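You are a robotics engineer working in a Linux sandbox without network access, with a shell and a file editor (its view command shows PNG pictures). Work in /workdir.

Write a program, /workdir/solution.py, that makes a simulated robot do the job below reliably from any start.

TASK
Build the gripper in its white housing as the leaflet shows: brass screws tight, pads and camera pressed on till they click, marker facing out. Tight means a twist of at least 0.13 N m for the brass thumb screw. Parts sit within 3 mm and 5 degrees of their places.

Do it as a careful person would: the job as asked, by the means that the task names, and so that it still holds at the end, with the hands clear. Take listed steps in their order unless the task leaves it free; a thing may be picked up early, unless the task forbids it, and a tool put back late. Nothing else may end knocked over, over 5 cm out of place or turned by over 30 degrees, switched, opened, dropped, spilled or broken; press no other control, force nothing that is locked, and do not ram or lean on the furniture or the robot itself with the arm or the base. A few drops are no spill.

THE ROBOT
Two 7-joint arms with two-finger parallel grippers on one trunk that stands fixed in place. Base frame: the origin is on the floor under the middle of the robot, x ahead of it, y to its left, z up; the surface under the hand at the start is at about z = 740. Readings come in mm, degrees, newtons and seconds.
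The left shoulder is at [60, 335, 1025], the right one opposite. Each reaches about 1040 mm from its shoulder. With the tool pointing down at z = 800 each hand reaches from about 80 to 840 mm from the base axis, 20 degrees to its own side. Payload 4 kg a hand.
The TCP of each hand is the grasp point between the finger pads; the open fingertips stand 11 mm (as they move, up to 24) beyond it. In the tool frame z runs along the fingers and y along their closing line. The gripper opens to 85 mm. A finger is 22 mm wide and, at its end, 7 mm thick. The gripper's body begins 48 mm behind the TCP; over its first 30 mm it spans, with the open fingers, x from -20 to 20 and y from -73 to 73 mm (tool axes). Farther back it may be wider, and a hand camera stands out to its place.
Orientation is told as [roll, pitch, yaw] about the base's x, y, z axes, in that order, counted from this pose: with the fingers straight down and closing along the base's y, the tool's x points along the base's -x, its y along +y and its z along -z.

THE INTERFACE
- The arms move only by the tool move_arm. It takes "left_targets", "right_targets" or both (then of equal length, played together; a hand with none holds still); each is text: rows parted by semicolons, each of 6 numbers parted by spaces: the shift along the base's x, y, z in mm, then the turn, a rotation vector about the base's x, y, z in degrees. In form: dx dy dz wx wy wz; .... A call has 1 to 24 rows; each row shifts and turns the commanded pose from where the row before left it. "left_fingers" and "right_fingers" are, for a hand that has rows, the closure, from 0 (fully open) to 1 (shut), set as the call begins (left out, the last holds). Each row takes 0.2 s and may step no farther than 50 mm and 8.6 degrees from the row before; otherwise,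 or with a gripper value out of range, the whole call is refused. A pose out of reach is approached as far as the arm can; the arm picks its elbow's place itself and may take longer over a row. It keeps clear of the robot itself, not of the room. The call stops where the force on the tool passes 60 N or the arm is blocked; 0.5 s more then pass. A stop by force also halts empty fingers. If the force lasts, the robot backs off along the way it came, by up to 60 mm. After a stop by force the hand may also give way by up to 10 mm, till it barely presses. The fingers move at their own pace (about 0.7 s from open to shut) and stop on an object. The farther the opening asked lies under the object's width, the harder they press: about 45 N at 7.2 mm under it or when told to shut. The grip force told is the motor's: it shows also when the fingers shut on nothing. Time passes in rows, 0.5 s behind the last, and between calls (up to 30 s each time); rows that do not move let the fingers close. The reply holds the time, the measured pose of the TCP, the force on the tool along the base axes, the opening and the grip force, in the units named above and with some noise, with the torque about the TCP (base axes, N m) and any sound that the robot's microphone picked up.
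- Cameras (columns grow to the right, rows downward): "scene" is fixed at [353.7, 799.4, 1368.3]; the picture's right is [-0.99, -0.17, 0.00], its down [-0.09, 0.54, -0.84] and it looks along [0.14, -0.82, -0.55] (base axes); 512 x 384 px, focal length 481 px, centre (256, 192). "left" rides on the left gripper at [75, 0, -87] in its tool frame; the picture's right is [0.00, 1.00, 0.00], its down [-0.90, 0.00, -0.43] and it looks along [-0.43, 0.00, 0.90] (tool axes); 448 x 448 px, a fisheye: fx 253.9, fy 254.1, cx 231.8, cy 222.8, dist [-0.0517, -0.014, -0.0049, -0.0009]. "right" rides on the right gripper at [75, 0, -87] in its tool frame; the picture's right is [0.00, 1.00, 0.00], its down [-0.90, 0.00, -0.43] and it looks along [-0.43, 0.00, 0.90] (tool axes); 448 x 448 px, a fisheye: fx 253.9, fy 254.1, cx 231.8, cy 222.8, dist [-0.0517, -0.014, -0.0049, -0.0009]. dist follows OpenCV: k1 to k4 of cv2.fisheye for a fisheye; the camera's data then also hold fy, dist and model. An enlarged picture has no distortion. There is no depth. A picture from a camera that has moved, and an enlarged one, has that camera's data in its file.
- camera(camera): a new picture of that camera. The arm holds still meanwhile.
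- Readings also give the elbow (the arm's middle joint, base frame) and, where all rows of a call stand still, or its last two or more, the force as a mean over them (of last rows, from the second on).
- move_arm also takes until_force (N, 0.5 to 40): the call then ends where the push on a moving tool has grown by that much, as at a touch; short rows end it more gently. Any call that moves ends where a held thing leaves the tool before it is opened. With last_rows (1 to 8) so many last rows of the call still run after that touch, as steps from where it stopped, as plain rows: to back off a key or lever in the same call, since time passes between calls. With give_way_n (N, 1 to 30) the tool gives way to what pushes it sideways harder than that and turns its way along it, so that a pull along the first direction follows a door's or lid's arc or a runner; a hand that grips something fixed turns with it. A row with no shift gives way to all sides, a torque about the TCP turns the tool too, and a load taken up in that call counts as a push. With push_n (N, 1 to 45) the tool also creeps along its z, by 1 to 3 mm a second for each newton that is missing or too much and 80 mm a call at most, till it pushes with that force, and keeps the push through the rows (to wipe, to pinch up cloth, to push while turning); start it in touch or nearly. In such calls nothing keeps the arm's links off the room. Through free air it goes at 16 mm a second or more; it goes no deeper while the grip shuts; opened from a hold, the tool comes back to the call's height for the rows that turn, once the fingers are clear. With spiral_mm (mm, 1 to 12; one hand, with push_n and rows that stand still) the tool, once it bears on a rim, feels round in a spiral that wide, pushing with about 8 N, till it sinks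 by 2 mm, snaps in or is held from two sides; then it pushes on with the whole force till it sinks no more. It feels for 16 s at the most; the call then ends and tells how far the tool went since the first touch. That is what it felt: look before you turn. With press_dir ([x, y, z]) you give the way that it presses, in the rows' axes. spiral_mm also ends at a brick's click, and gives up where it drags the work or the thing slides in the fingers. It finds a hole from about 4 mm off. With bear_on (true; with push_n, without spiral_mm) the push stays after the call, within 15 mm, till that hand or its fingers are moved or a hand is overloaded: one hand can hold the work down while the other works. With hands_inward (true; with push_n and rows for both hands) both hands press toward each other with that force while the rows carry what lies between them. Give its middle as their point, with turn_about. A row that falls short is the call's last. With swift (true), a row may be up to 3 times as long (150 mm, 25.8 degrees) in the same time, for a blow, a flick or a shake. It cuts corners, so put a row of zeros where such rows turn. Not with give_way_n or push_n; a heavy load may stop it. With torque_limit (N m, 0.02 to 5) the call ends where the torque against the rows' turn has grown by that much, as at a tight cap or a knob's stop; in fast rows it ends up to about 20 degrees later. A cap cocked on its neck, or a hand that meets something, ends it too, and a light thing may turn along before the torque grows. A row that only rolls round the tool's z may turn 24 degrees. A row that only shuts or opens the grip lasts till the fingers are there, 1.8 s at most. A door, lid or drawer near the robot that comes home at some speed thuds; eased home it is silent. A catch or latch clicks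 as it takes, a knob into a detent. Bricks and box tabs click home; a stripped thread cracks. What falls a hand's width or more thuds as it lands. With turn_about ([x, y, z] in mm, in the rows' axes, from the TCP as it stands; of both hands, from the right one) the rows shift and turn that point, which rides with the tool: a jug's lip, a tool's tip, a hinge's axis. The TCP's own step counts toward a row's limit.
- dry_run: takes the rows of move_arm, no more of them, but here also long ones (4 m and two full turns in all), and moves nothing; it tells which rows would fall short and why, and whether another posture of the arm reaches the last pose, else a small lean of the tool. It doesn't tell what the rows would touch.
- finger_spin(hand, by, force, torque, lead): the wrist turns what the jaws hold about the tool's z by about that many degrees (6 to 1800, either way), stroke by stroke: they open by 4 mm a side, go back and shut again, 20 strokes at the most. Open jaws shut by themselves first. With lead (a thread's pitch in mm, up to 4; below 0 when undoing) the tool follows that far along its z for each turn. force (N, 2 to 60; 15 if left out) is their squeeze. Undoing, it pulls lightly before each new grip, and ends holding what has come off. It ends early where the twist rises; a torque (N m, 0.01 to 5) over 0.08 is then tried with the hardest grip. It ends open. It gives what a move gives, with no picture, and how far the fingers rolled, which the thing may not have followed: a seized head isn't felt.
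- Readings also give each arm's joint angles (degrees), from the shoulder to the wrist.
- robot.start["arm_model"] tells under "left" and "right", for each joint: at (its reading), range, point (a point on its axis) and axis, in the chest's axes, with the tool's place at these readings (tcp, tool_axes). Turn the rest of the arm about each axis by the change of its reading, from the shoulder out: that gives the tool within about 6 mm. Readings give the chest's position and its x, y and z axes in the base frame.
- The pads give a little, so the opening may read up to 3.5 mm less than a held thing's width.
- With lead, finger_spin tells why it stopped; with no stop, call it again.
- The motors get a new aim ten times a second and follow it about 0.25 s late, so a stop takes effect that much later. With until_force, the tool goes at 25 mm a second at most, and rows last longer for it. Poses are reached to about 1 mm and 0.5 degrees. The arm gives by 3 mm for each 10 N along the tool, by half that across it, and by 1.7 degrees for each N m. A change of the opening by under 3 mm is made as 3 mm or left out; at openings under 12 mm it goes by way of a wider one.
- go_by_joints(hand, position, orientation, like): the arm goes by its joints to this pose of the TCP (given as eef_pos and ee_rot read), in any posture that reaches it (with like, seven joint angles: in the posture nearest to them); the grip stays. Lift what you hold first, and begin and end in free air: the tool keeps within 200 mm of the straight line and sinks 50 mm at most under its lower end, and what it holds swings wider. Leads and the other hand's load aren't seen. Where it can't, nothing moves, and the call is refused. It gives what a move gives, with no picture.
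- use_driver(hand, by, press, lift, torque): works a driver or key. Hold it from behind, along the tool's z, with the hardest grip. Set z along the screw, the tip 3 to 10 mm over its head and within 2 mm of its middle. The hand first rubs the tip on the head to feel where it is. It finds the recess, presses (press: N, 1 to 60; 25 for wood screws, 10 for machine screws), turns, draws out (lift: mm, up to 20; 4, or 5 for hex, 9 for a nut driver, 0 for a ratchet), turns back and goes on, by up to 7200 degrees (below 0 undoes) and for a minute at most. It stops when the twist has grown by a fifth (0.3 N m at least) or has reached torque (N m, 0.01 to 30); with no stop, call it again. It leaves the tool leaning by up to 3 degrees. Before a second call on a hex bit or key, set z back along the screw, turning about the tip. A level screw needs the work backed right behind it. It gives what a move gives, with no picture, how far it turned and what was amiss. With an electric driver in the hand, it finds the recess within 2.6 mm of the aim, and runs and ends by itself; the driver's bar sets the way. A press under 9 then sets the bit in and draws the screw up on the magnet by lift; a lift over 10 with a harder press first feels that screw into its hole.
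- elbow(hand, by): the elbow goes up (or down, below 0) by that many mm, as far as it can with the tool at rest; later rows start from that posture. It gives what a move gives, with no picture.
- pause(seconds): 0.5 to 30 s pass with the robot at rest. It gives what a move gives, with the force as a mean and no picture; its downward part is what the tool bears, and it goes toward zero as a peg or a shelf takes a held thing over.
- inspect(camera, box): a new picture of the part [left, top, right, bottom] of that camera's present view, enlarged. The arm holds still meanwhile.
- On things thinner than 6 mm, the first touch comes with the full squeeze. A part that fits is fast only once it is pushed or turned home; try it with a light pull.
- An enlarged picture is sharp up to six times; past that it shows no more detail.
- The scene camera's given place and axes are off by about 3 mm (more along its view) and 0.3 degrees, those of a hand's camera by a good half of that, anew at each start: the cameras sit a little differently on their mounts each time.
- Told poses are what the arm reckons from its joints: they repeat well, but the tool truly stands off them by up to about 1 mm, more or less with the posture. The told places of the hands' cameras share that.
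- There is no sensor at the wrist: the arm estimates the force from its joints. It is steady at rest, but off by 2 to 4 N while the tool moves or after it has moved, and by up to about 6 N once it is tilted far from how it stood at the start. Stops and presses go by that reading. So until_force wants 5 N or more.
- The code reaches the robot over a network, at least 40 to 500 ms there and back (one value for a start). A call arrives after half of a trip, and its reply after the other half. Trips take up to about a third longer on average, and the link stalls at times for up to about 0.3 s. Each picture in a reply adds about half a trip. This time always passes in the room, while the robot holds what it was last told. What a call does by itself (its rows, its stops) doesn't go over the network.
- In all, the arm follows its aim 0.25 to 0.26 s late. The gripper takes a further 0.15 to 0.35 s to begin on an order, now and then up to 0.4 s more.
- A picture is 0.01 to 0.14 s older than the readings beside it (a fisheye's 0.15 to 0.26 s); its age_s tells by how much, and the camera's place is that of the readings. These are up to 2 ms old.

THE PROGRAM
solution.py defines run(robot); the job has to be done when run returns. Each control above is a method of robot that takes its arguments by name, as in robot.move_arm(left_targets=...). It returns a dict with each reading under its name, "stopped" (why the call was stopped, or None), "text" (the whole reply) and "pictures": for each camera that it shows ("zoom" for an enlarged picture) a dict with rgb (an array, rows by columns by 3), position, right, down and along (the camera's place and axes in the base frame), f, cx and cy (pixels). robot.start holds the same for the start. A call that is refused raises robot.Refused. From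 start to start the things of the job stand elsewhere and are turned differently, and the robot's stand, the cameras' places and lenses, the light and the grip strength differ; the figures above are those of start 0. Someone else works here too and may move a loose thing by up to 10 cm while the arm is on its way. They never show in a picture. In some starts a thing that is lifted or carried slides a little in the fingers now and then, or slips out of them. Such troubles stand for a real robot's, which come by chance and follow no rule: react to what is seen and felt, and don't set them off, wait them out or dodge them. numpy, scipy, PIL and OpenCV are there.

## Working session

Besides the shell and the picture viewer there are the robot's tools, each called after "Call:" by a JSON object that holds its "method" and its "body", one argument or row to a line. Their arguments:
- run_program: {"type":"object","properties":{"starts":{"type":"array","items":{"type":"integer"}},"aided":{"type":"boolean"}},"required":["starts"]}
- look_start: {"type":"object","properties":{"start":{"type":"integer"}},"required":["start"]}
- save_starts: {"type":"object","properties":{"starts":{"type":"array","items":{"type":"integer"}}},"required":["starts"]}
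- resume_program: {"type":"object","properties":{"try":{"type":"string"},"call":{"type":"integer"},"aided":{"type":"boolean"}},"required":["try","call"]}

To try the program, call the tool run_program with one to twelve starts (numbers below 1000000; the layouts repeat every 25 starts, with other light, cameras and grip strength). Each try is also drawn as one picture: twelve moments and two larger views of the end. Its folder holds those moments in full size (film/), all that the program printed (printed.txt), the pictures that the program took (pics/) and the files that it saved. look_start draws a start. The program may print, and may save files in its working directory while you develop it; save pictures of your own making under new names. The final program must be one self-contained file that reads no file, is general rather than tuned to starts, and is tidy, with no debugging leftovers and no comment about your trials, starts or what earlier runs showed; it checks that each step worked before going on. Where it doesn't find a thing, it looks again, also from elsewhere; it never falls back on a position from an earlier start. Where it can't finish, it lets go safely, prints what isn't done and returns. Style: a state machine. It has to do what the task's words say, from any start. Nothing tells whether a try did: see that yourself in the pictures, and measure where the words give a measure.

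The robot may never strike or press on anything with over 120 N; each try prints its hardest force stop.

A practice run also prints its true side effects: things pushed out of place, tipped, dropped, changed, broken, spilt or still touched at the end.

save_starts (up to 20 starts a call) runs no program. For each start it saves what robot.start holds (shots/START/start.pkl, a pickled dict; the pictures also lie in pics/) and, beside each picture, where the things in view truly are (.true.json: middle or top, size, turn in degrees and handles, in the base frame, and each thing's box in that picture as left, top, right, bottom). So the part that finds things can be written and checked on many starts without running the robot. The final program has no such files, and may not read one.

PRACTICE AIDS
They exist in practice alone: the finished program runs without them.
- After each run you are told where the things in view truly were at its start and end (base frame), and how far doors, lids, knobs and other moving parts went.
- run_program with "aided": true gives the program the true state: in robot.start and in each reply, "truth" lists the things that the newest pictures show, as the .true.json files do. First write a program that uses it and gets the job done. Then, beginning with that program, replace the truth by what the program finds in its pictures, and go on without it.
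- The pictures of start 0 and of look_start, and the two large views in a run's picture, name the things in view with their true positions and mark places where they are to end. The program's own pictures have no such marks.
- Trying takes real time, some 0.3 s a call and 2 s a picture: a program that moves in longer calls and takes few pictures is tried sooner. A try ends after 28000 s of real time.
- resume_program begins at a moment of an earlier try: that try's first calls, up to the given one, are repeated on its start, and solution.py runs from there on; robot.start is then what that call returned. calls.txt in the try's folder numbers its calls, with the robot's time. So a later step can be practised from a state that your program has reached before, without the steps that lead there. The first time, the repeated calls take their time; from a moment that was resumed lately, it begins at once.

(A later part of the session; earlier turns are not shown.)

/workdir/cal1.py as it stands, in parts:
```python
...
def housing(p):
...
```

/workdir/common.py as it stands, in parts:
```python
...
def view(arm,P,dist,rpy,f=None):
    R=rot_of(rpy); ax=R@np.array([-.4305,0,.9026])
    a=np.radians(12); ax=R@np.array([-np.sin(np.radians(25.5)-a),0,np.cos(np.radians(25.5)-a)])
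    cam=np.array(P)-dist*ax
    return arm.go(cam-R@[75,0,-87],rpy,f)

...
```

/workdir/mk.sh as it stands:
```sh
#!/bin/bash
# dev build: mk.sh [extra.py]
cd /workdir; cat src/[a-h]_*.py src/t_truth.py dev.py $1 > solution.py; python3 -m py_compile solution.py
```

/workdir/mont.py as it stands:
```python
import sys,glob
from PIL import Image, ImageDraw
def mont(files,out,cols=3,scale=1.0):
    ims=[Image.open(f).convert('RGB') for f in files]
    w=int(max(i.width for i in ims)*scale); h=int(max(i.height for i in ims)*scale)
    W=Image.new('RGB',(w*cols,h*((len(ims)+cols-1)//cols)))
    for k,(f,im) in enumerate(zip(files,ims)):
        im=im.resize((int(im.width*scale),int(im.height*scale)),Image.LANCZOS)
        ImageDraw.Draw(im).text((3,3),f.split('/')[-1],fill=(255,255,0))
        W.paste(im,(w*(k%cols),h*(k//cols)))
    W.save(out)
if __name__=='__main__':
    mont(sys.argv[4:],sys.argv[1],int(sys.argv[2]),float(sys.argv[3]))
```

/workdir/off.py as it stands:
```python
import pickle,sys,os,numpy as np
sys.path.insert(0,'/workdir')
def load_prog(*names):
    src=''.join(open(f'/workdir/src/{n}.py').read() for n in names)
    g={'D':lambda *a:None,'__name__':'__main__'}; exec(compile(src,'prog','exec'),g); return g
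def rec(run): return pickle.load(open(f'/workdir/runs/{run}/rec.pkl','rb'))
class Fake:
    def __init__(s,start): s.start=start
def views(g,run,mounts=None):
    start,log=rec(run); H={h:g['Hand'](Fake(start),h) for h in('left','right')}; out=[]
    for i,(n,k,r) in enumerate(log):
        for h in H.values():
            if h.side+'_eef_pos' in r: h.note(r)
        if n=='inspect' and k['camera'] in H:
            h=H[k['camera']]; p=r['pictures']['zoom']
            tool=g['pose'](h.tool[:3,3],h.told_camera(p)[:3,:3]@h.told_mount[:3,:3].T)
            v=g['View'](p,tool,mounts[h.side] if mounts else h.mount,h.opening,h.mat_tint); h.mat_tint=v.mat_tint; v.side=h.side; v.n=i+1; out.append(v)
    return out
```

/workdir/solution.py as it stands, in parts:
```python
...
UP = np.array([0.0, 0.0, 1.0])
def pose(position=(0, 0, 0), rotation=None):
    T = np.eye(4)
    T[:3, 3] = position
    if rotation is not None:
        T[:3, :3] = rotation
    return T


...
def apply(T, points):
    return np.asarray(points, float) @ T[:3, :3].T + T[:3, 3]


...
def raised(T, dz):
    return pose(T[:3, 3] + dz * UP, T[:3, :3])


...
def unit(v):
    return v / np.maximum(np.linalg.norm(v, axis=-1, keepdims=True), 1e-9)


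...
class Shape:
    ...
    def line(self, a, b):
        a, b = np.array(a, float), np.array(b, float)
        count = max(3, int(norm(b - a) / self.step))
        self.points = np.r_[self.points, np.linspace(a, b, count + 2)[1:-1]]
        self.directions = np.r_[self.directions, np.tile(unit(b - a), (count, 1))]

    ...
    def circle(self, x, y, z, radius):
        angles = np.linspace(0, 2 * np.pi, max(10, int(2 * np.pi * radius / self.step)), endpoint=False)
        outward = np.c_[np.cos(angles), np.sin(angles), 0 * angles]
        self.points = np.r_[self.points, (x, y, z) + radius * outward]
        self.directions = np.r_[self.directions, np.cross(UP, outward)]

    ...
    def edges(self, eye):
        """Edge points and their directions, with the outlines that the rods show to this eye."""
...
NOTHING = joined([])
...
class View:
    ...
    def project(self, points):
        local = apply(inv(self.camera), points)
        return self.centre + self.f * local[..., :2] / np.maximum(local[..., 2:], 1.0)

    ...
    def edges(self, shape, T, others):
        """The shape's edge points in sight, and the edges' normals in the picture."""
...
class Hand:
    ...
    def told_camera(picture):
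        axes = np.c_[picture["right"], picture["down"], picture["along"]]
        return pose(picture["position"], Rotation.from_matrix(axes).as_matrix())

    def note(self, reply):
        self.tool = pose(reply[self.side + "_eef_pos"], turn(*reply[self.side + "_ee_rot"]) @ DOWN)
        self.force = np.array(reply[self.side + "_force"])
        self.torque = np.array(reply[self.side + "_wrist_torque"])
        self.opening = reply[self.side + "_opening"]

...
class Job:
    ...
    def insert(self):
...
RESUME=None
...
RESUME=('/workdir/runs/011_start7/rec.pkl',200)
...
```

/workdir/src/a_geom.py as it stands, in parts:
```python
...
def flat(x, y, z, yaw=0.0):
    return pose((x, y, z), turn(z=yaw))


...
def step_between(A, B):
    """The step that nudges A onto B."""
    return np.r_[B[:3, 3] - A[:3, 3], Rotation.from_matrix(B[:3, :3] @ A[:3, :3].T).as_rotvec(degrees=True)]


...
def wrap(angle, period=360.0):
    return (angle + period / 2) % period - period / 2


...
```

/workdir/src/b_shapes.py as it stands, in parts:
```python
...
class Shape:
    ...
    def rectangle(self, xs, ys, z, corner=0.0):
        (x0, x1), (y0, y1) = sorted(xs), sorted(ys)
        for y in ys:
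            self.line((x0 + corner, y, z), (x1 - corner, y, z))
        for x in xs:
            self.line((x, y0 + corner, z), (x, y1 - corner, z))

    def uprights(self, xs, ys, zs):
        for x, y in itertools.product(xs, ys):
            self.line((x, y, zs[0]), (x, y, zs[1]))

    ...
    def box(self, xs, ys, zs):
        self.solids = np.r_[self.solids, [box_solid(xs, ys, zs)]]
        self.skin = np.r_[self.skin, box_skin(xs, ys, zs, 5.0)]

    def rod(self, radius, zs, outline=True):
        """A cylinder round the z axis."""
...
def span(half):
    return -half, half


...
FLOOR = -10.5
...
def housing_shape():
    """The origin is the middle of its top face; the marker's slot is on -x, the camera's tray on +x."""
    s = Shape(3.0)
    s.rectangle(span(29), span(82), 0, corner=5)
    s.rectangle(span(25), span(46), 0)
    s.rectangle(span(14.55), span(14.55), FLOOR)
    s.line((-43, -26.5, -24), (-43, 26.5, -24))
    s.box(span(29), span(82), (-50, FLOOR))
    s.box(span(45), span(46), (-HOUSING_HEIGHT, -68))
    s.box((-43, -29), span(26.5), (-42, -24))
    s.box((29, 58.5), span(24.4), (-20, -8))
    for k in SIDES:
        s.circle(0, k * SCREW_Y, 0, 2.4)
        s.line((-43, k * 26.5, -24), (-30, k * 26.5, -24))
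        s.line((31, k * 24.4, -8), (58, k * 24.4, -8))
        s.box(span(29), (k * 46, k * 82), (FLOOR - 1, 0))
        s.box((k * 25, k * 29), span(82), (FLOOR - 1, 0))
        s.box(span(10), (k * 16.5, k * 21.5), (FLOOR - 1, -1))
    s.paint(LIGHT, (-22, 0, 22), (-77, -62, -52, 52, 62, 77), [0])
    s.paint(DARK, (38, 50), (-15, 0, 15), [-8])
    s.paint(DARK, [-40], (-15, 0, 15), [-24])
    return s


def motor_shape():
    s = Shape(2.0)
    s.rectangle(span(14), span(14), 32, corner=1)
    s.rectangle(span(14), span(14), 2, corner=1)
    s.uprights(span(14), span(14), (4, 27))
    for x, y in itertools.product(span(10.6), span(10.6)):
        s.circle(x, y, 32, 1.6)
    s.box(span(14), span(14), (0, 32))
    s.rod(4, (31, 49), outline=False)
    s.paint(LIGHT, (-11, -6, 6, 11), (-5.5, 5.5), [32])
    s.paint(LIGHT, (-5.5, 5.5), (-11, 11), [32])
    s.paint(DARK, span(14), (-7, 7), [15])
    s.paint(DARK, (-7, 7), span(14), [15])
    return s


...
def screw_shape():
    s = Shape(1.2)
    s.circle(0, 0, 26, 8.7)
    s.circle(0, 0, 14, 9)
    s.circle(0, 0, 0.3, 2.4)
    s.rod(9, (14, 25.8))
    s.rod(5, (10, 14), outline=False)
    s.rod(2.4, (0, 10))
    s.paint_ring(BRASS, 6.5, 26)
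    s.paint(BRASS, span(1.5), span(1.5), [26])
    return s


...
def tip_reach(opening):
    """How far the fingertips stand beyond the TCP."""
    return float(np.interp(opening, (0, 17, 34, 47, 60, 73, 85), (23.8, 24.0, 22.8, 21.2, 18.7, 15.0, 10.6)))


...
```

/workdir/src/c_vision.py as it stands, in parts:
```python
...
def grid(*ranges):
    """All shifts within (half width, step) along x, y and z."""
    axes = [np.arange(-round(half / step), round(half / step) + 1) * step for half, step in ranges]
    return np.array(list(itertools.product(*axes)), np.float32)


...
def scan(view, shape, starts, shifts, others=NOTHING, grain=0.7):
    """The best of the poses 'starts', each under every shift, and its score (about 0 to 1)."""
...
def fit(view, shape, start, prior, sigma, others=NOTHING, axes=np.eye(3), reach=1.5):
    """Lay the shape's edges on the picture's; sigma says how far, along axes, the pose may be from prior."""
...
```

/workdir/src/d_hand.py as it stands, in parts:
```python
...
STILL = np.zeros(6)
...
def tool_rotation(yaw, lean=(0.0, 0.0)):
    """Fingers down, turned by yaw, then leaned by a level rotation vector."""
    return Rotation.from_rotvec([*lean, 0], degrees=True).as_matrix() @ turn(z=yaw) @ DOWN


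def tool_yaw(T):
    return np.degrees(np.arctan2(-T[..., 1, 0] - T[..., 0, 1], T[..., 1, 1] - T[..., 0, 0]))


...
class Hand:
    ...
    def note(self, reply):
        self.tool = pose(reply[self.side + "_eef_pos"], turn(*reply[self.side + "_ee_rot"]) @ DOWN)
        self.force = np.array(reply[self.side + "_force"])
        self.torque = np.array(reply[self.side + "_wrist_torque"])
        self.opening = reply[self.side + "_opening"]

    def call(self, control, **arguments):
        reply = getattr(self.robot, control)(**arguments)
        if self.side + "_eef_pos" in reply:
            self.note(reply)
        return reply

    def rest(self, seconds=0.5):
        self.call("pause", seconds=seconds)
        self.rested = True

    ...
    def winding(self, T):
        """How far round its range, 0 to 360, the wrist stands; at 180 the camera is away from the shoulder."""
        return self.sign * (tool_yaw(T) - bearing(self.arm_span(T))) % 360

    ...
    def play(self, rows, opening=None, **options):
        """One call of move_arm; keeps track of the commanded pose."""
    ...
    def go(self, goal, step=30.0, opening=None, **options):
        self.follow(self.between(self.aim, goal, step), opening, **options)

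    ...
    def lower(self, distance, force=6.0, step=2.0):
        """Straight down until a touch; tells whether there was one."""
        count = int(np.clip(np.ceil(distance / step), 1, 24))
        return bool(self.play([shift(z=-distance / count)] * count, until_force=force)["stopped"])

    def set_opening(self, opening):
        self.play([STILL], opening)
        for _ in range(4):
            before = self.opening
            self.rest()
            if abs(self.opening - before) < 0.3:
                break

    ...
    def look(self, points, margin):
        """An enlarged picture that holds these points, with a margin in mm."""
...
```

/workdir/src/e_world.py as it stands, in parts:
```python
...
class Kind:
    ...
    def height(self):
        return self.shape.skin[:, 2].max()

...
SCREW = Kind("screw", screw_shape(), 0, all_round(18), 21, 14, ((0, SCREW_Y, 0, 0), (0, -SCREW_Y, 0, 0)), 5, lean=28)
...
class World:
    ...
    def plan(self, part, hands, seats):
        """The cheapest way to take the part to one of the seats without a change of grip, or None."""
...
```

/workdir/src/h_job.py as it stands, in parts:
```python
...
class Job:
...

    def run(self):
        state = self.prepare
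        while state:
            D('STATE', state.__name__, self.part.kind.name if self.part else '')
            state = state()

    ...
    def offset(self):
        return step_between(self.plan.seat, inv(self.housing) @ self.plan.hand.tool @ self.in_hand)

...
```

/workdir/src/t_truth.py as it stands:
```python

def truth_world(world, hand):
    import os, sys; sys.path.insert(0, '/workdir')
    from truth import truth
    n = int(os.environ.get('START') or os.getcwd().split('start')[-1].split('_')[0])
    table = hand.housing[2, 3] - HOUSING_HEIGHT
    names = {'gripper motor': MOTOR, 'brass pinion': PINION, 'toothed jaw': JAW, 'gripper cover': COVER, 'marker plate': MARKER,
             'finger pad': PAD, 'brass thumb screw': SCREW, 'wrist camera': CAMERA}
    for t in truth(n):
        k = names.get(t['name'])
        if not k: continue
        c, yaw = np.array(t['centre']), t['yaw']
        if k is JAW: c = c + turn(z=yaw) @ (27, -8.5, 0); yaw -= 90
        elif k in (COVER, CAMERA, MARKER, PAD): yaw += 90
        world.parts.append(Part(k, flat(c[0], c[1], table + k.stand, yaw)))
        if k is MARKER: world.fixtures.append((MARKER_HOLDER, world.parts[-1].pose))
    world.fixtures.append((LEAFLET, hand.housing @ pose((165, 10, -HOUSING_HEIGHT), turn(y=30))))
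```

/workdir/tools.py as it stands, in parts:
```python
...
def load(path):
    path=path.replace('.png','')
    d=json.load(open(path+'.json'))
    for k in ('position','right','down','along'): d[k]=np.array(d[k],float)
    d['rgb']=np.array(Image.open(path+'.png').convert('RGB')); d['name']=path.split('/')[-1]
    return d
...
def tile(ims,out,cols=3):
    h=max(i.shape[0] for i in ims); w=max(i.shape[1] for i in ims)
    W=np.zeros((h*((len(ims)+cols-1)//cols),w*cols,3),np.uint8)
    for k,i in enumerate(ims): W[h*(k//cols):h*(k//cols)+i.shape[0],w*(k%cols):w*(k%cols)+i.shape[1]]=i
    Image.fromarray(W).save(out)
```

```bash
cd /workdir && wc -l runs/012_start7/calls.txt && sed -n '1,3p;199,203p' runs/012_start7/calls.txt | cut -c1-150; cat > dev.py <<'E'
# ======================= DEV HARNESS =======================
import pickle as _pk, time as _time, os as _os, io as _io
class Stop(BaseException): pass
class Recorder:
    def __init__(s,robot,base=0,replay=None):
        s._r=robot; s.Refused=getattr(robot,'Refused',Exception); s.log=[]; s.base=base; s.replay=replay
        s.start=replay[0] if replay else robot.start
    @property
    def n(s): return s.base+len(s.log)
    def __getattr__(s,name):
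        def f(**k):
            if s.replay:
                i=s.n-s.replay[2]
                if i>=len(s.replay[1]): raise Stop()
                nm,kk,r=s.replay[1][i]
                if nm!=name: print(f'replay diverged at call {s.n+1}: {nm} vs {name}'); raise Stop()
            else: r=getattr(s._r,name)(**k)
            s.log.append((name,k,r))
            if VERBOSE and name not in('inspect','pause','go_by_joints'):
                tail=[l for l in r['text'].split('\n') if not l.startswith(('left_','right_','chest','clock','left joints','right joints'))]
                h='left' if ('left_targets' in k or k.get('hand')=='left') else 'right'
                t=' | '.join(tail).replace('the force on the tool changed by as much as was asked; the commanded pose now lies on the row\'s line, as far along as the tool got','touch')
                if tail or name!='move_arm': print('   [%d]'%s.n,name[:6],{a:b for a,b in k.items() if 'targets' not in a},r.get(h+'_eef_pos'),r.get(h+'_force'),r.get(h+'_opening'),t[:330])
            return r
        return f
VERBOSE=True; REC=None; RESUME=None; SNAPS={}; QUIET=()
def D(*a):
    if a[0] not in QUIET: print('(%d)'%REC.n,*[np.round(x,2) if isinstance(x,(np.ndarray,float)) else x for x in a])
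def SHOW(view,things,others=None):
    im=cv2.resize(view.rgb,None,fx=2,fy=2,interpolation=cv2.INTER_CUBIC)
    for shape,T in things:
        pts,_=view.edges(shape,T,NOTHING if others is None else others)
        for u,v in view.project(apply(T,pts))*2+0.5: cv2.circle(im,(int(u*8),int(v*8)),14,(255,0,255),-1,cv2.LINE_AA,3)
    _os.makedirs('ov',exist_ok=True); cv2.imwrite('ov/%03d.jpg'%REC.n,im[...,::-1])
def HOOK(job): pass
np.set_printoptions(precision=2,suppress=True,linewidth=170)
def _named(): return {k:v for k,v in globals().items() if isinstance(v,(Kind,Shape)) and k.isupper()}
def _dump(job):
    ids={id(v):k for k,v in _named().items()}; ids[id(REC)]='REC'
    class P(_pk.Pickler):
        def persistent_id(s,o):
            if isinstance(o,type) and globals().get(o.__name__) is o: return o.__name__
            return ids.get(id(o))
    b=_io.BytesIO(); P(b).dump(job.__dict__); return b.getvalue()
def _load(b):
    class U(_pk.Unpickler):
        def persistent_load(s,k): return globals()[k]
    return U(_io.BytesIO(b)).load()
def ON_STATE(job,state):
    SNAPS.setdefault(REC.n,[]).append((state.__name__,_dump(job)))
    D('STATE',state.__name__,job.part.kind.name if job.part else '')
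def run(robot,replay=None):
    global REC
    t=_time.time(); c=_time.process_time()
    REC=Recorder(robot,RESUME[1] if RESUME else 0,replay)
    try:
        if RESUME:
            snaps=_pk.load(open(f'/workdir/runs/{RESUME[0]}/snaps.pkl','rb'))[RESUME[1]]
            name,b=[s for s in snaps if len(RESUME)<3 or s[0]==RESUME[2]][0]
            job=Job.__new__(Job); job.__dict__.update(FRESH()); job.__dict__.update(_load(b)); job.run(getattr(job,name))
        else: Job(REC).run()
    except Stop: print('STOP')
    finally:
        if not replay:
            _pk.dump((REC.start,REC.log,REC.base),open('rec.pkl','wb')); _pk.dump(SNAPS,open('snaps.pkl','wb'))
        print('real %.0f s, cpu %.0f s'%(_time.time()-t,_time.process_time()-c))
def FRESH(): return {}
E
python3 - <<'E'
p='/workdir/src/h_job.py'; s=open(p).read()
s=s.replace('''    def run(self):
        state = self.prepare
        while state:
            D('STATE', state.__name__, self.part.kind.name if self.part else '')
''','''    def run(self, state=None):
        state = state or self.prepare
        while state:
            ON_STATE(self, state)
''')
open(p,'w').write(s)
p='/workdir/off.py'; s=open(p).read()
s=s.replace("def rec(run): return pickle.load(open(f'/workdir/runs/{run}/rec.pkl','rb'))","def rec(run): return pickle.load(open(f'/workdir/runs/{run}/rec.pkl','rb'))[:2]")
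open(p,'w').write(s)
E
cat > replay.py <<'E'
"""replay.py run [call [state]] : offline replay of solution.py on a recorded run; overlays go to my/ov"""
import sys,os,pickle,shutil
run=sys.argv[1]; os.environ['START']=run.split('start')[-1]
R=pickle.load(open(f'/workdir/runs/{run}/rec.pkl','rb'))
if len(R)==2: R=(*R,0)
g={'__name__':'prog'}; import types; m=types.ModuleType('prog'); sys.modules['prog']=m; g=m.__dict__
exec(compile(open('/workdir/solution.py').read(),'/workdir/solution.py','exec'),g)
g['RESUME']=(run,int(sys.argv[2]),*sys.argv[3:4]) if len(sys.argv)>2 else None
os.chdir('/workdir/my'); shutil.rmtree('ov',ignore_errors=True)
g['run'](None,R)
if os.environ.get('SAVE'): pickle.dump(g['SNAPS'],open(f'/workdir/runs/{run}/snaps.pkl','wb'))
E
./mk.sh; SAVE=1 python3 replay.py 011_start7 | tail -4
```

```text
300 runs/012_start7/calls.txt
1 4.0 s go_by_joints
2 6.8 s go_by_joints
3 10.5 s move_arm
199 337.0 s pause
200 337.2 s inspect
201 345.6 s move_arm
202 346.6 s move_arm
203 348.1 s move_arm
(200) plan right 0.09 -0.0 [  0. -72.   0.] -135.0 [ 0.    0.   37.93] 15.0 0.0
(200) STATE approach screw
STOP
real 5 s, cpu 6 s
```

```bash
cd /workdir && cat > x.py <<'E'
RESUME=('011_start7',200,'choose'); QUIET=('settle','STATE')
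def HOOK(job):
    h=job.plan.hand
    if job.part.kind is SCREW:
        if job.height()>-1: h.lower(6); D('more',job.offset())
        D('yaw',tool_yaw(h.tool),h.winding(h.tool),h.torque)
        r=h.call('finger_spin',hand=h.side,by=180,force=15,torque=0.2,lead=0.8); D('spun',job.offset(),tool_yaw(h.tool),h.opening,h.torque)
        h.rested=False
        v=h.look(apply(h.housing,(*job.plan.seat[:2,3],12)),30); SHOW(v,[])
        for i in range(3):
            r=h.call('finger_spin',hand=h.side,by=1080,force=15,torque=0.2,lead=0.8); D('spun',job.offset(),tool_yaw(h.tool),h.opening,h.torque)
            h.rested=False
            v=h.look(apply(h.housing,(*job.plan.seat[:2,3],12)),30); SHOW(v,[])
        raise Stop()
E
./mk.sh x.py
```

```text
(no output)
```

Call:
{"method": "resume_program", "body": {
  "try": "011_start7",
  "call": 200
}}

```text
start 7: the program ran to its end; ended at 575 s after 36 calls; force stops 0; side effects: none; picture: runs/013_start7/film.png
truly, at the start (base frame, mm): gripper motor middle [691.0, 102.0, 764.0], turned 80.0 degrees; brass pinion middle [708.0, -61.0, 750.0], turned 146.0 degrees; toothed jaw middle [559.0, 191.0, 773.0], turned 171.0 degrees; toothed jaw middle [479.0, 161.0, 773.0], turned 106.0 degrees; gripper cover middle [679.0, -194.0, 754.0], turned -83.0 degrees; marker plate middle [535.0, 4.0, 774.0], turned -93.0 degrees; finger pad middle [462.0, -26.0, 751.0], turned 65.0 degrees; finger pad middle [388.0, -66.0, 751.0], turned 65.0 degrees; brass thumb screw middle [480.0, -275.0, 753.0], turned 178.0 degrees; brass thumb screw middle [415.0, -272.0, 753.0], turned -13.0 degrees; wrist camera middle [673.0, 194.0, 753.0], turned 69.0 degrees; cover screw holder middle [585.0, -200.0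, 747.0], turned -90.0 degrees; white home button middle [505.0, 355.0, 747.0], turned -90.0 degrees; cover rest middle [679.0, -194.0, 746.0], turned -83.0 degrees; marker tile middle [575.0, 385.0, 747.0], turned -78.0 degrees; black grip button middle [505.0, 415.0, 747.0], turned -90.0 degrees
truly, at the end (base frame, mm): toothed jaw middle [624.0, -21.0, 841.0], turned -90.0 degrees; toothed jaw middle [606.0, -16.0, 841.0], turned 90.0 degrees; gripper cover middle [615.0, -20.0, 821.0], turned -90.0 degrees; marker plate middle [535.0, 4.0, 774.0], turned -93.0 degrees; finger pad middle [462.0, -26.0, 751.0], turned 65.0 degrees; finger pad middle [388.0, -66.0, 751.0], turned 65.0 degrees; brass thumb screw middle [615.0, -92.0, 826.0], turned -176.0 degrees; brass thumb screw middle [415.0, -272.0, 753.0], turned -13.0 degrees; wrist camera middle [673.0, 194.0, 753.0], turned 69.0 degrees; cover screw holder middle [585.0, -200.0, 747.0], turned -90.0 degrees; cover rest middle [679.0, -194.0, 746.0], turned -83.0 degrees; marker plate holder middle [535.0, 4.0, 747.0], turned -93.0 degrees; gripper leaflet middle [895.0, 27.0, 873.0], turned -90.0 degrees; green run button middle [505.0, 475.0, 747.0], turned -90.0 degrees; black grip button middle [505.0, 415.0, 747.0], turned -90.0 degrees; white home button middle [505.0, 355.0, 747.0], turned -90.0 degrees
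(200) plan right 0.09 -0.0 [  0. -72.   0.] -135.0 [ 0.    0.   37.93] 15.0 0.0
(203) close look 1.07 0.45 80 1.0 [ 1.28 -1.13 -0.08  0.    0.01  8.36]
(209) gripped 18.1 0.35 66 [-0.2   0.16 -0.19  0.53  0.16  4.18] vs plan [-0.11 -0.02  0.07  0.54 -0.12 -4.04]
(213) in hand 0.71 68 [-2.68 -0.02  4.26  0.18  1.04 -0.01]
(214) anchor 0.62 69 [ 0.68 -0.15  0.2  -0.02  0.01  0.19]
(224) lowered False [-0.6   0.04 -1.53  0.01  0.26  0.14] [-3.3 -2.2  4.2]
(224) yaw -123.9 147.65 [0.1  0.12 0.13]
   [225] finger {'hand': 'right', 'by': 180, 'force': 15, 'torque': 0.2, 'lead': 0.8} [616.3, -92.2, 854.7] [1.0, 0.6, 2.9] 27.5 fingers rolled: 180.0 | strokes: 2
(225) spun [  -0.17   -0.23   -2.73    1.4    -0.85 -179.95] 56.0 27.5 [-0.09  0.13  0.07]
   [228] finger {'hand': 'right', 'by': 1080, 'force': 15, 'torque': 0.2, 'lead': 0.8} [615.8, -92.1, 856.0] [-0.4, -1.2, -0.6] 46.7 fingers rolled: 750.0 | strokes: 5
(228) spun [ -0.8   -0.31  -1.43  -1.     1.11 150.24] 26.2 46.7 [ 0.14  0.1  -0.08]
   [231] finger {'hand': 'right', 'by': 1080, 'force': 15, 'torque': 0.2, 'lead': 0.8} [615.7, -92.3, 855.4] [-0.6, 0.3, 1.8] 27.5 fingers rolled: 900.0 | strokes: 6
(231) spun [ -0.93  -0.16  -2.03  -0.76   0.42 150.24] 26.2 27.5 [-0.16  0.13 -0.01]
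   [234] finger {'hand': 'right', 'by': 1080, 'force': 15, 'torque': 0.2, 'lead': 0.8} [615.9, -92.5, 855.9] [-1.0, -0.6, -0.9] 27.5 fingers rolled: 322.0 | strokes: 5 | stopped: the twist at the wrist rose to the torque asked for
(234) spun [  -1.02   -0.34   -1.53    0.4    -0.15 -152.46] 83.5 27.5 [-0.03 -0.06  0.16]
STOP
real 148 s, cpu 1 s
```

```bash
cd /workdir; python3 mont.py my/m1.png 4 0.36 runs/013_start7/ov/*.jpg; tail -14 runs/013_start7/calls.txt
```

```text
223 371.2 s move_arm
224 373.0 s move_arm
225 382.3 s finger_spin
226 383.5 s pause
227 383.8 s inspect
228 451.1 s finger_spin
229 452.3 s pause
230 452.6 s inspect
231 524.1 s finger_spin
232 525.4 s pause
233 525.6 s inspect
234 573.6 s finger_spin
235 574.8 s pause
236 575.0 s inspect
```

View /workdir/my/m1.png

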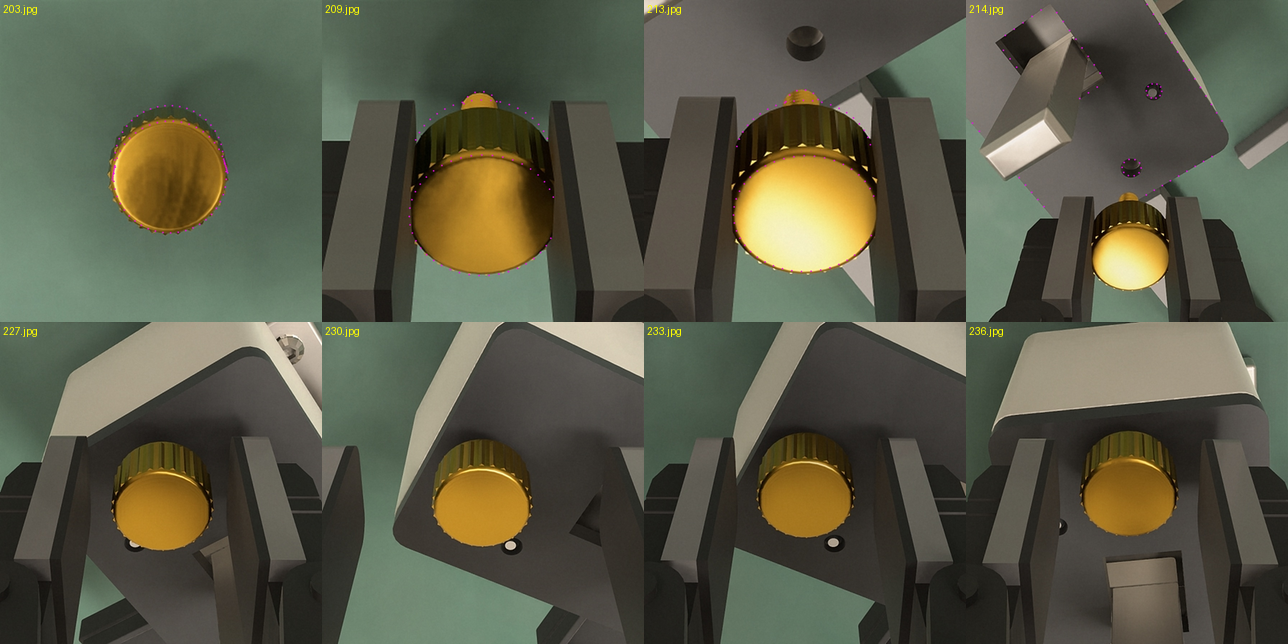

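```bash
cd /workdir && cat >> off.py <<'E'
def prog():
    import types
    m=types.ModuleType('prog'); sys.modules['prog']=m; g=m.__dict__
    exec(compile(open('/workdir/solution.py').read(),'/workdir/solution.py','exec'),g); return g
def snap(g,run,n,name=None):
    S=pickle.load(open(f'/workdir/runs/{run}/snaps.pkl','rb'))
    k=max(a for a in S if a<=n); nm,b=[s for s in S[k] if name in(None,s[0])][-1]
    job=g['Job'].__new__(g['Job']); job.__dict__.update(g['_load'](b)); return job
def view(g,run,n,job=None):
    R=pickle.load(open(f'/workdir/runs/{run}/rec.pkl','rb')); base=R[2] if len(R)>2 else 0
    nm,k,r=R[1][n-1-base]; job=job or snap(g,run,n-1); h=[h for h in job.hands if h.side==k['camera']][0]
    for a,b,c in R[1][:n-base]:
        if h.side+'_eef_pos' in c: h.note(c)
    p=r['pictures']['zoom']; tool=g['pose'](h.tool[:3,3],h.told_camera(p)[:3,:3]@h.told_mount[:3,:3].T)
    return g['View'](p,tool,h.mount,h.opening,h.mat_tint)
def plane(v,T,xs,ys,res=0.06,grid=2):
    import cv2
    a=np.arange(*xs,res); b=np.arange(ys[1],ys[0],-res); A,B=np.meshgrid(a,b)
    uv=v.project(np.stack([A,B,0*A],-1)@T[:3,:3].T+T[:3,3]).astype(np.float32)
    im=cv2.remap(v.rgb,uv[...,0],uv[...,1],cv2.INTER_CUBIC); o=im.copy()
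    for t in np.arange(-100,100,grid):
        x=int(round((t-xs[0])/res)); y=int(round((ys[1]-t)/res))
        cv2.line(o,(x,0),(x,2000),(0,255,255),1); cv2.line(o,(0,y),(2000,y),(0,255,255),1)
    im=cv2.addWeighted(im,.8,o,.2,0)
    for t in np.arange(-100,100,grid):
        x=int(round((t-xs[0])/res)); y=int(round((ys[1]-t)/res))
        cv2.putText(im,'%g'%t,(x+1,10),0,.33,(255,255,0)); cv2.putText(im,'%g'%t,(0,y-1),0,.33,(255,255,0))
    return im
E
python3 - <<'E'
import sys; sys.path.insert(0,'/workdir')
from off import *; from tools import tile
g=prog(); globals().update({k:v for k,v in g.items() if k[0]!='_'})
ims=[]
j=snap(g,'013_start7',209); T=j.part.pose; v=view(g,'013_start7',209)
d=unit((v.eye-T[:3,3])*(1,1,0)); side=np.cross(UP,d)
for x in (9,): ims.append(plane(v,pose(T[:3,3]+x*d,np.c_[side,UP,d]),(-13,13),(2,30),0.065))
ims.append(plane(v,raised(T,26),(-13,13),(-13,13),0.065))
ims.append(plane(view(g,'013_start7',203),raised(T,26),(-13,13),(-13,13),0.065))
j=snap(g,'011_start7',46); T=j.part.pose
ims.append(plane(view(g,'011_start7',46),raised(T,32),(-17,17),(-17,17),0.08))
v=view(g,'011_start7',54); ims.append(plane(v,raised(T,32),(-17,17),(-17,17),0.08))
d=np.round(T[:3,:3].T@unit((v.eye-T[:3,3])*(1,1,0))); d=T[:3,:3]@d
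ims.append(plane(v,pose(T[:3,3]+14*d,np.c_[np.cross(UP,d),UP,d]),(-18,18),(-2,35),0.085))
tile(ims,'my/m1.png',3)
E
```

```text
(no output)
```

View /workdir/my/m1.png

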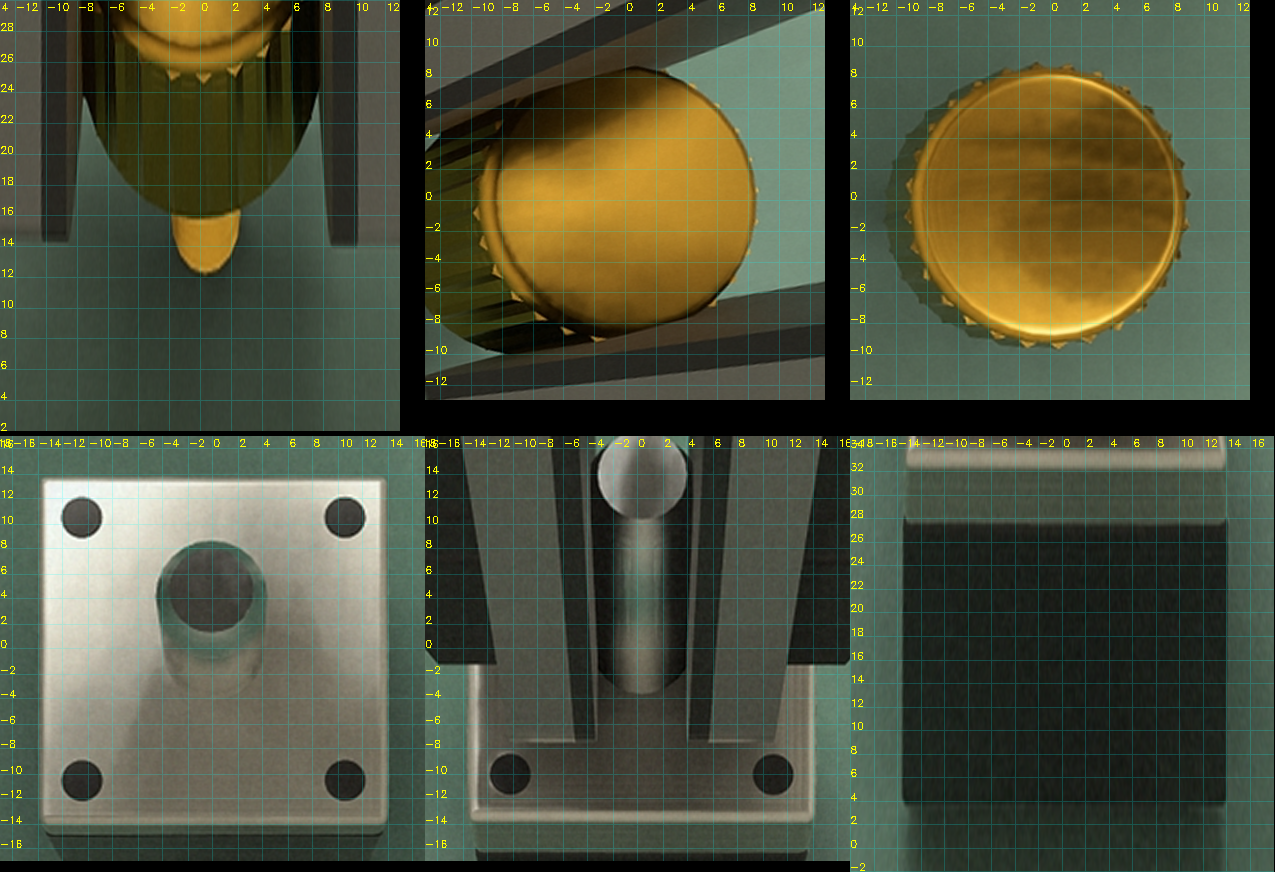

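```bash
cd /workdir && python3 - <<'E'
p='/workdir/src/b_shapes.py'; s=open(p).read()
s=s.replace('''    s.rectangle(span(14), span(14), 32, corner=1)
    s.rectangle(span(14), span(14), 2, corner=1)
    s.uprights(span(14), span(14), (4, 27))
    for x, y in itertools.product(span(10.6), span(10.6)):
        s.circle(x, y, 32, 1.6)
    s.box(span(14), span(14), (0, 32))
    s.rod(4, (31, 49), outline=False)
''','''    s.rectangle(span(13.7), span(13.7), 31.8, corner=1)
    s.rectangle(span(14), span(14), 26.8, corner=1)
    s.rectangle(span(14), span(14), 2, corner=1)
    s.uprights(span(14), span(14), (4, 26))
    s.circle(0, 0, 49, 3.5)
    for x, y in itertools.product(span(10.5), span(10.5)):
        s.circle(x, y, 32, 1.6)
    s.box(span(14), span(14), (0, 26.8))
    s.box(span(13.7), span(13.7), (0, 31.8))
    s.rod(4, (31, 48.5), outline=False)
''')
s=s.replace('''    s.circle(0, 0, 26, 8.7)
    s.circle(0, 0, 14, 9)
    s.circle(0, 0, 0.3, 2.4)
    s.rod(9, (14, 25.8))
    s.rod(5, (10, 14), outline=False)
''','''    s.circle(0, 0, 25.6, 8.55)
    s.circle(0, 0, 16, 8.9)
    s.circle(0, 0, 0.3, 2.3)
    s.rod(8.9, (16, 25.3))
    s.rod(5, (10, 16), outline=False)
''')
s=s.replace('''    s.box(span(29), span(82), (-50, FLOOR))
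''','''    s.box(span(29), span(82), (-50, -43))
''')
s=s.replace('''        s.box(span(29), (k * 46, k * 82), (FLOOR - 1, 0))
        s.box((k * 25, k * 29), span(82), (FLOOR - 1, 0))
''','''        s.box(span(29), (k * 14.55, k * 82), (-50, FLOOR))
        s.box((k * 14.55, k * 29), span(82), (-50, FLOOR))
        s.box(span(29), (k * 46, k * 82), (-50, 0))
        s.box((k * 25, k * 29), span(82), (-50, 0))
''')
open(p,'w').write(s)
p='/workdir/src/d_hand.py'; s=open(p).read()
s=s.replace('''        self.opening = reply[self.side + "_opening"]
''','''        self.opening = reply[self.side + "_opening"]
        self.squeeze = reply[self.side + "_finger_force"]
''')
open(p,'w').write(s)
E
cat > x.py <<'E'
RESUME=('011_start7',200,'choose'); QUIET=('settle','STATE')
def HOOK(job):
    h=job.plan.hand
    if job.part.kind is SCREW:
        if job.height()>-1: h.lower(6); D('more',job.offset())
        h.set_opening(27); h.go(raised(h.aim,16),6)
        S=job.housing@flat(0,-72,0)
        def see():
            v=h.look(apply(S,(0,0,15)),22); T=S
            sc,T=scan(v,SCREW.shape,[S],grid((0,1),(0,1),(7,.25)),grain=.3)
            f=fit(v,SCREW.shape,T,T,(.3,.3,2,2,2,.1),reach=1); SHOW(v,[(SCREW.shape,f.pose)]); D('screw',f.support,step_between(S,f.pose))
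        see()
        at=lambda yaw,z: S@pose((0,0,z+tip_reach(18)),tool_rotation(yaw))
        h.go(at(-35,30)); h.go(at(-35,13.5),4,until_force=7)
        out=[]
        for i in range(24):
            h.play([STILL]*4,15.5); t0=h.torque[2]; sq=h.squeeze; o=h.opening
            r=h.play([np.array([0,0,-0.2,0,0,-22.])]*5); t1=h.torque[2]
            out.append('%d: %.0fN %.1f t %.2f %.2f fz %.0f'%(i,sq,o,t0,t1,h.force[2]))
            h.play([STILL]*4+[np.array([0,0,0.2,0,0,22.])]*5,25)
            if i in(1,12,23): see()
        print(' | '.join(out))
        raise Stop()
E
./mk.sh x.py
```

```text
(no output)
```

Call:
{"method": "resume_program", "body": {
  "try": "011_start7",
  "call": 200
}}

```text
start 7: the program ran to its end; ended at 573 s after 113 calls; force stops 0; side effects: none; picture: runs/014_start7/film.png
truly, at the start (base frame, mm): gripper motor middle [691.0, 102.0, 764.0], turned 80.0 degrees; brass pinion middle [708.0, -61.0, 750.0], turned 146.0 degrees; toothed jaw middle [559.0, 191.0, 773.0], turned 171.0 degrees; toothed jaw middle [479.0, 161.0, 773.0], turned 106.0 degrees; gripper cover middle [679.0, -194.0, 754.0], turned -83.0 degrees; marker plate middle [535.0, 4.0, 774.0], turned -93.0 degrees; finger pad middle [462.0, -26.0, 751.0], turned 65.0 degrees; finger pad middle [388.0, -66.0, 751.0], turned 65.0 degrees; brass thumb screw middle [480.0, -275.0, 753.0], turned 178.0 degrees; brass thumb screw middle [415.0, -272.0, 753.0], turned -13.0 degrees; wrist camera middle [673.0, 194.0, 753.0], turned 69.0 degrees; cover screw holder middle [585.0, -200.0, 747.0], turned -90.0 degrees; white home button middle [505.0, 355.0, 747.0], turned -90.0 degrees; cover rest middle [679.0, -194.0, 746.0], turned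 -83.0 degrees; marker tile middle [575.0, 385.0, 747.0], turned -78.0 degrees; black grip button middle [505.0, 415.0, 747.0], turned -90.0 degrees
truly, at the end (base frame, mm): gripper motor middle [615.0, -20.0, 800.0], turned 0.0 degrees; brass pinion middle [615.0, -20.0, 818.0], turned -178.0 degrees; toothed jaw middle [623.0, -29.0, 841.0], turned -91.0 degrees; toothed jaw middle [607.0, -11.0, 841.0], turned 91.0 degrees; gripper cover middle [615.0, -20.0, 821.0], turned -90.0 degrees; marker plate middle [535.0, 4.0, 774.0], turned -93.0 degrees; finger pad middle [462.0, -26.0, 751.0], turned 65.0 degrees; finger pad middle [388.0, -66.0, 751.0], turned 65.0 degrees; brass thumb screw middle [615.0, -92.0, 826.0], turned -166.0 degrees; brass thumb screw middle [415.0, -272.0, 753.0], turned -13.0 degrees; wrist camera middle [673.0, 194.0, 753.0], turned 69.0 degrees; cover screw holder middle [585.0, -200.0, 747.0], turned -90.0 degrees; cover rest middle [679.0, -194.0, 746.0], turned -83.0 degrees; marker plate holder middle [535.0, 4.0, 747.0], turned -93.0 degrees; gripper leaflet middle [895.0, 27.0, 873.0], turned -90.0 degrees; green run button middle [505.0, 475.0, 747.0], turned -90.0 degrees
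(200) plan right 0.09 -0.0 [  0. -72.   0.] -135.0 [ 0.    0.   37.93] 15.0 0.0
(203) close look 1.06 0.56 82 1.0 [ 1.6  -0.62 -0.01 -0.    0.01 11.3 ]
(213) gripped 18.1 0.38 71 [-0.83 -0.31  0.2   0.5   0.32  2.64] vs plan [-1.11 -0.33  0.41  0.78 -0.2  -2.81]
(217) in hand 0.58 73 [ 2.15 -0.03 -0.8   0.42  3.87 -0.07]
(218) anchor 0.64 69 [ 0.71 -0.22  0.23 -0.02  0.01  0.16]
(228) lowered False [-0.49  0.31 -1.01  0.31 -0.25  0.13] [-1.6  0.9  4. ]
(233) screw 0.49 [-0.86  0.44 -0.01 -0.91  2.36  0.  ]
(243) screw 0.36 [-0.2   0.48 -1.88  1.07 -1.14  0.  ]
(278) screw 0.41 [-0.29  0.39 -4.31  1.3  -1.31  0.  ]
(313) screw 0.43 [-0.21  0.21 -6.16  1.28 -1.1   0.  ]
0: 5N 18.1 t 0.05 0.13 fz 3 | 1: 5N 18.1 t 0.08 0.14 fz 2 | 2: 6N 18.1 t 0.20 0.21 fz 1 | 3: 6N 18.1 t 0.09 0.17 fz 2 | 4: 6N 17.6 t 0.07 0.06 fz 2 | 5: 6N 17.6 t 0.13 0.01 fz 2 | 6: 6N 17.6 t -0.14 0.10 fz 1 | 7: 6N 17.6 t 0.05 -0.01 fz 2 | 8: 6N 17.6 t 0.08 -0.03 fz 2 | 9: 5N 17.6 t 0.13 0.03 fz 3 | 10: 5N 17.6 t 0.11 0.02 fz 1 | 11: 6N 17.6 t 0.00 0.07 fz 1 | 12: 6N 17.6 t 0.07 0.08 fz 1 | 13: 6N 17.6 t 0.06 0.03 fz 1 | 14: 6N 17.6 t -0.02 0.00 fz 2 | 15: 6N 17.6 t 0.07 0.01 fz 2 | 16: 5N 17.6 t 0.03 0.10 fz 3 | 17: 6N 17.6 t -0.04 -0.04 fz 3 | 18: 6N 17.6 t 0.00 0.18 fz 1 | 19: 6N 17.6 t 0.11 0.03 fz 2 | 20: 6N 18.1 t -0.03 -0.03 fz 1 | 21: 6N 18.1 t 0.09 0.13 fz 1 | 22: 5N 18.1 t -0.04 0.06 fz 4 | 23: 6N 18.1 t 0.03 0.07 fz 2
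STOP
real 167 s, cpu 2 s
```

```bash
cd /workdir && cat > x.py <<'E'
RESUME=('014_start7',218); QUIET=('settle','STATE')
def insert(job):
    REC.base=313
    h=job.plan.hand; h.note(REC.start); h.aim=h.tool.copy()
    def tq(n=5,t=0.5):
        a=[]
        for i in range(n): h.rest(t); a.append(h.torque[2])
        return np.array(a)
    D('free',tq(6),tq(3,2.0))
    h.set_opening(0); D('shut',h.squeeze,h.opening,tq())
    for lim in (0.15,0.2,0.25,0.3,0.4,0.6,1.0):
        y=tool_yaw(h.tool)
        r=h.play([np.array([0,0,0,0,0,-1.0])]*16,torque_limit=lim); D('lim',lim,'turned',wrap(tool_yaw(h.tool)-y),tq(4),h.opening)
        h.set_opening(25); h.play([np.array([0,0,0,0,0,wrap(y-tool_yaw(h.tool))])]); h.set_opening(0)
    raise Stop()
Job.insert=insert
E
./mk.sh x.py
```

```text
(no output)
```

Call:
{"method": "resume_program", "body": {
  "try": "014_start7",
  "call": 313
}}

```text
start 7: the program ran to its end; ended at 707 s after 86 calls; force stops 0; side effects: gr screw0 is still touched; picture: runs/015_start7/film.png
truly, at the start (base frame, mm): gripper motor middle [691.0, 102.0, 764.0], turned 80.0 degrees; brass pinion middle [708.0, -61.0, 750.0], turned 146.0 degrees; toothed jaw middle [559.0, 191.0, 773.0], turned 171.0 degrees; toothed jaw middle [479.0, 161.0, 773.0], turned 106.0 degrees; gripper cover middle [679.0, -194.0, 754.0], turned -83.0 degrees; marker plate middle [535.0, 4.0, 774.0], turned -93.0 degrees; finger pad middle [462.0, -26.0, 751.0], turned 65.0 degrees; finger pad middle [388.0, -66.0, 751.0], turned 65.0 degrees; brass thumb screw middle [480.0, -275.0, 753.0], turned 178.0 degrees; brass thumb screw middle [415.0, -272.0, 753.0], turned -13.0 degrees; wrist camera middle [673.0, 194.0, 753.0],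 turned 69.0 degrees; cover screw holder middle [585.0, -200.0, 747.0], turned -90.0 degrees; white home button middle [505.0, 355.0, 747.0], turned -90.0 degrees; cover rest middle [679.0, -194.0, 746.0], turned -83.0 degrees; marker tile middle [575.0, 385.0, 747.0], turned -78.0 degrees; black grip button middle [505.0, 415.0, 747.0], turned -90.0 degrees
truly, at the end (base frame, mm): gripper motor middle [615.0, -20.0, 800.0], turned 0.0 degrees; brass pinion middle [615.0, -20.0, 818.0], turned -178.0 degrees; toothed jaw middle [623.0, -29.0, 841.0], turned -91.0 degrees; toothed jaw middle [607.0, -11.0, 841.0], turned 91.0 degrees; gripper cover middle [615.0, -20.0, 821.0], turned -90.0 degrees; marker plate middle [535.0, 4.0, 774.0], turned -93.0 degrees; finger pad middle [462.0, -26.0, 751.0], turned 65.0 degrees; finger pad middle [388.0, -66.0, 751.0], turned 65.0 degrees; brass thumb screw middle [615.0, -92.0, 826.0], turned 178.0 degrees; brass thumb screw middle [415.0, -272.0, 753.0], turned -13.0 degrees; wrist camera middle [673.0, 194.0, 753.0], turned 69.0 degrees; cover screw holder middle [585.0, -200.0, 747.0], turned -90.0 degrees; cover rest middle [679.0, -194.0, 746.0], turned -83.0 degrees; marker plate holder middle [535.0, 4.0, 747.0], turned -93.0 degrees; gripper leaflet middle [895.0, 27.0, 873.0], turned -90.0 degrees; green run button middle [505.0, 475.0, 747.0], turned -90.0 degrees
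(322) free [0.09 0.08 0.08 0.08 0.07 0.08] [0.08 0.1  0.09]
(329) shut 29.9 18.1 [0.04 0.08 0.06 0.09 0.07]
(334) lim 0.15 turned -15.9 [0.2  0.19 0.17 0.16] 18.1
   [340] move_a {'torque_limit': 0.2} [615.9, -92.6, 857.1] [-0.6, -0.7, 0.4] 18.1 stopped in row 12 (right hand): the torque grew by the amount asked; the commanded pose is now the measured one
(344) lim 0.2 turned -9.7 [0.12 0.15 0.12 0.15] 18.1
   [350] move_a {'torque_limit': 0.25} [615.6, -92.4, 857.0] [-0.5, 0.2, 0.2] 18.1 stopped in row 4 (right hand): the torque grew by the amount asked; the commanded pose is now the measured one
(354) lim 0.25 turned -2.8 [0.08 0.08 0.07 0.07] 18.1
(364) lim 0.3 turned -15.5 [0.14 0.07 0.12 0.11] 18.1
(374) lim 0.4 turned -15.6 [0.16 0.16 0.16 0.18] 18.1
(384) lim 0.6 turned -15.8 [0.31 0.34 0.3  0.31] 18.1
(394) lim 1.0 turned -15.5 [0.22 0.14 0.12 0.19] 18.1
STOP
real 85 s, cpu 0 s
```

```bash
cd /workdir && python3 - <<'E'
import sys; sys.path.insert(0,'/workdir')
from off import *
s,log=rec('011_start7'); print([(i+1,r['left_opening'],r['left_finger_force'],r['right_opening'],r['right_finger_force']) for i,(n,k,r) in enumerate(log) if i+1 in(53,86,121,183)])
s,log=rec('013_start7'); print([(i+201,r['right_opening'],r['right_finger_force']) for i,(n,k,r) in enumerate(log) if i+201 in(208,222)])
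E
cat > x.py <<'E'
RESUME=('014_start7',218); QUIET=('settle','STATE')
def insert(job):
    REC.base=313
    h=job.plan.hand; h.note(REC.start); h.aim=h.tool.copy()
    for rate,n in ((1,10),(1,10),(2,5),(2,10),(4,5),(4,5),(0.5,10),(0.5,10),(8,3),(8,3)):
        h.set_opening(0); t0=h.torque[2]; sq=h.squeeze
        h.play([np.array([0,0,0,0,0,-rate])]*n); t1=h.torque[2]
        h.rest(); t2=h.torque[2]; h.rest(); t3=h.torque[2]
        h.set_opening(25); t4=h.torque[2]
        D(rate,n,sq,np.array([t0,t1,t2,t3,t4]),'twist',t1-t4,t2-t4)
        h.play([np.array([0,0,0,0,0,rate*n/2])]*2)
    raise Stop()
Job.insert=insert
E
./mk.sh x.py
```

```text
[(53, 8.1, 29.8, 85.3, 0.1), (86, 14.9, 0.0, 14.9, 30.3), (121, 8.1, 30.1, 23.2, 0.1), (183, 14.9, 0.0, 58.1, 29.6)]
[(208, 18.1, 29.3), (222, 18.1, 29.6)]
```

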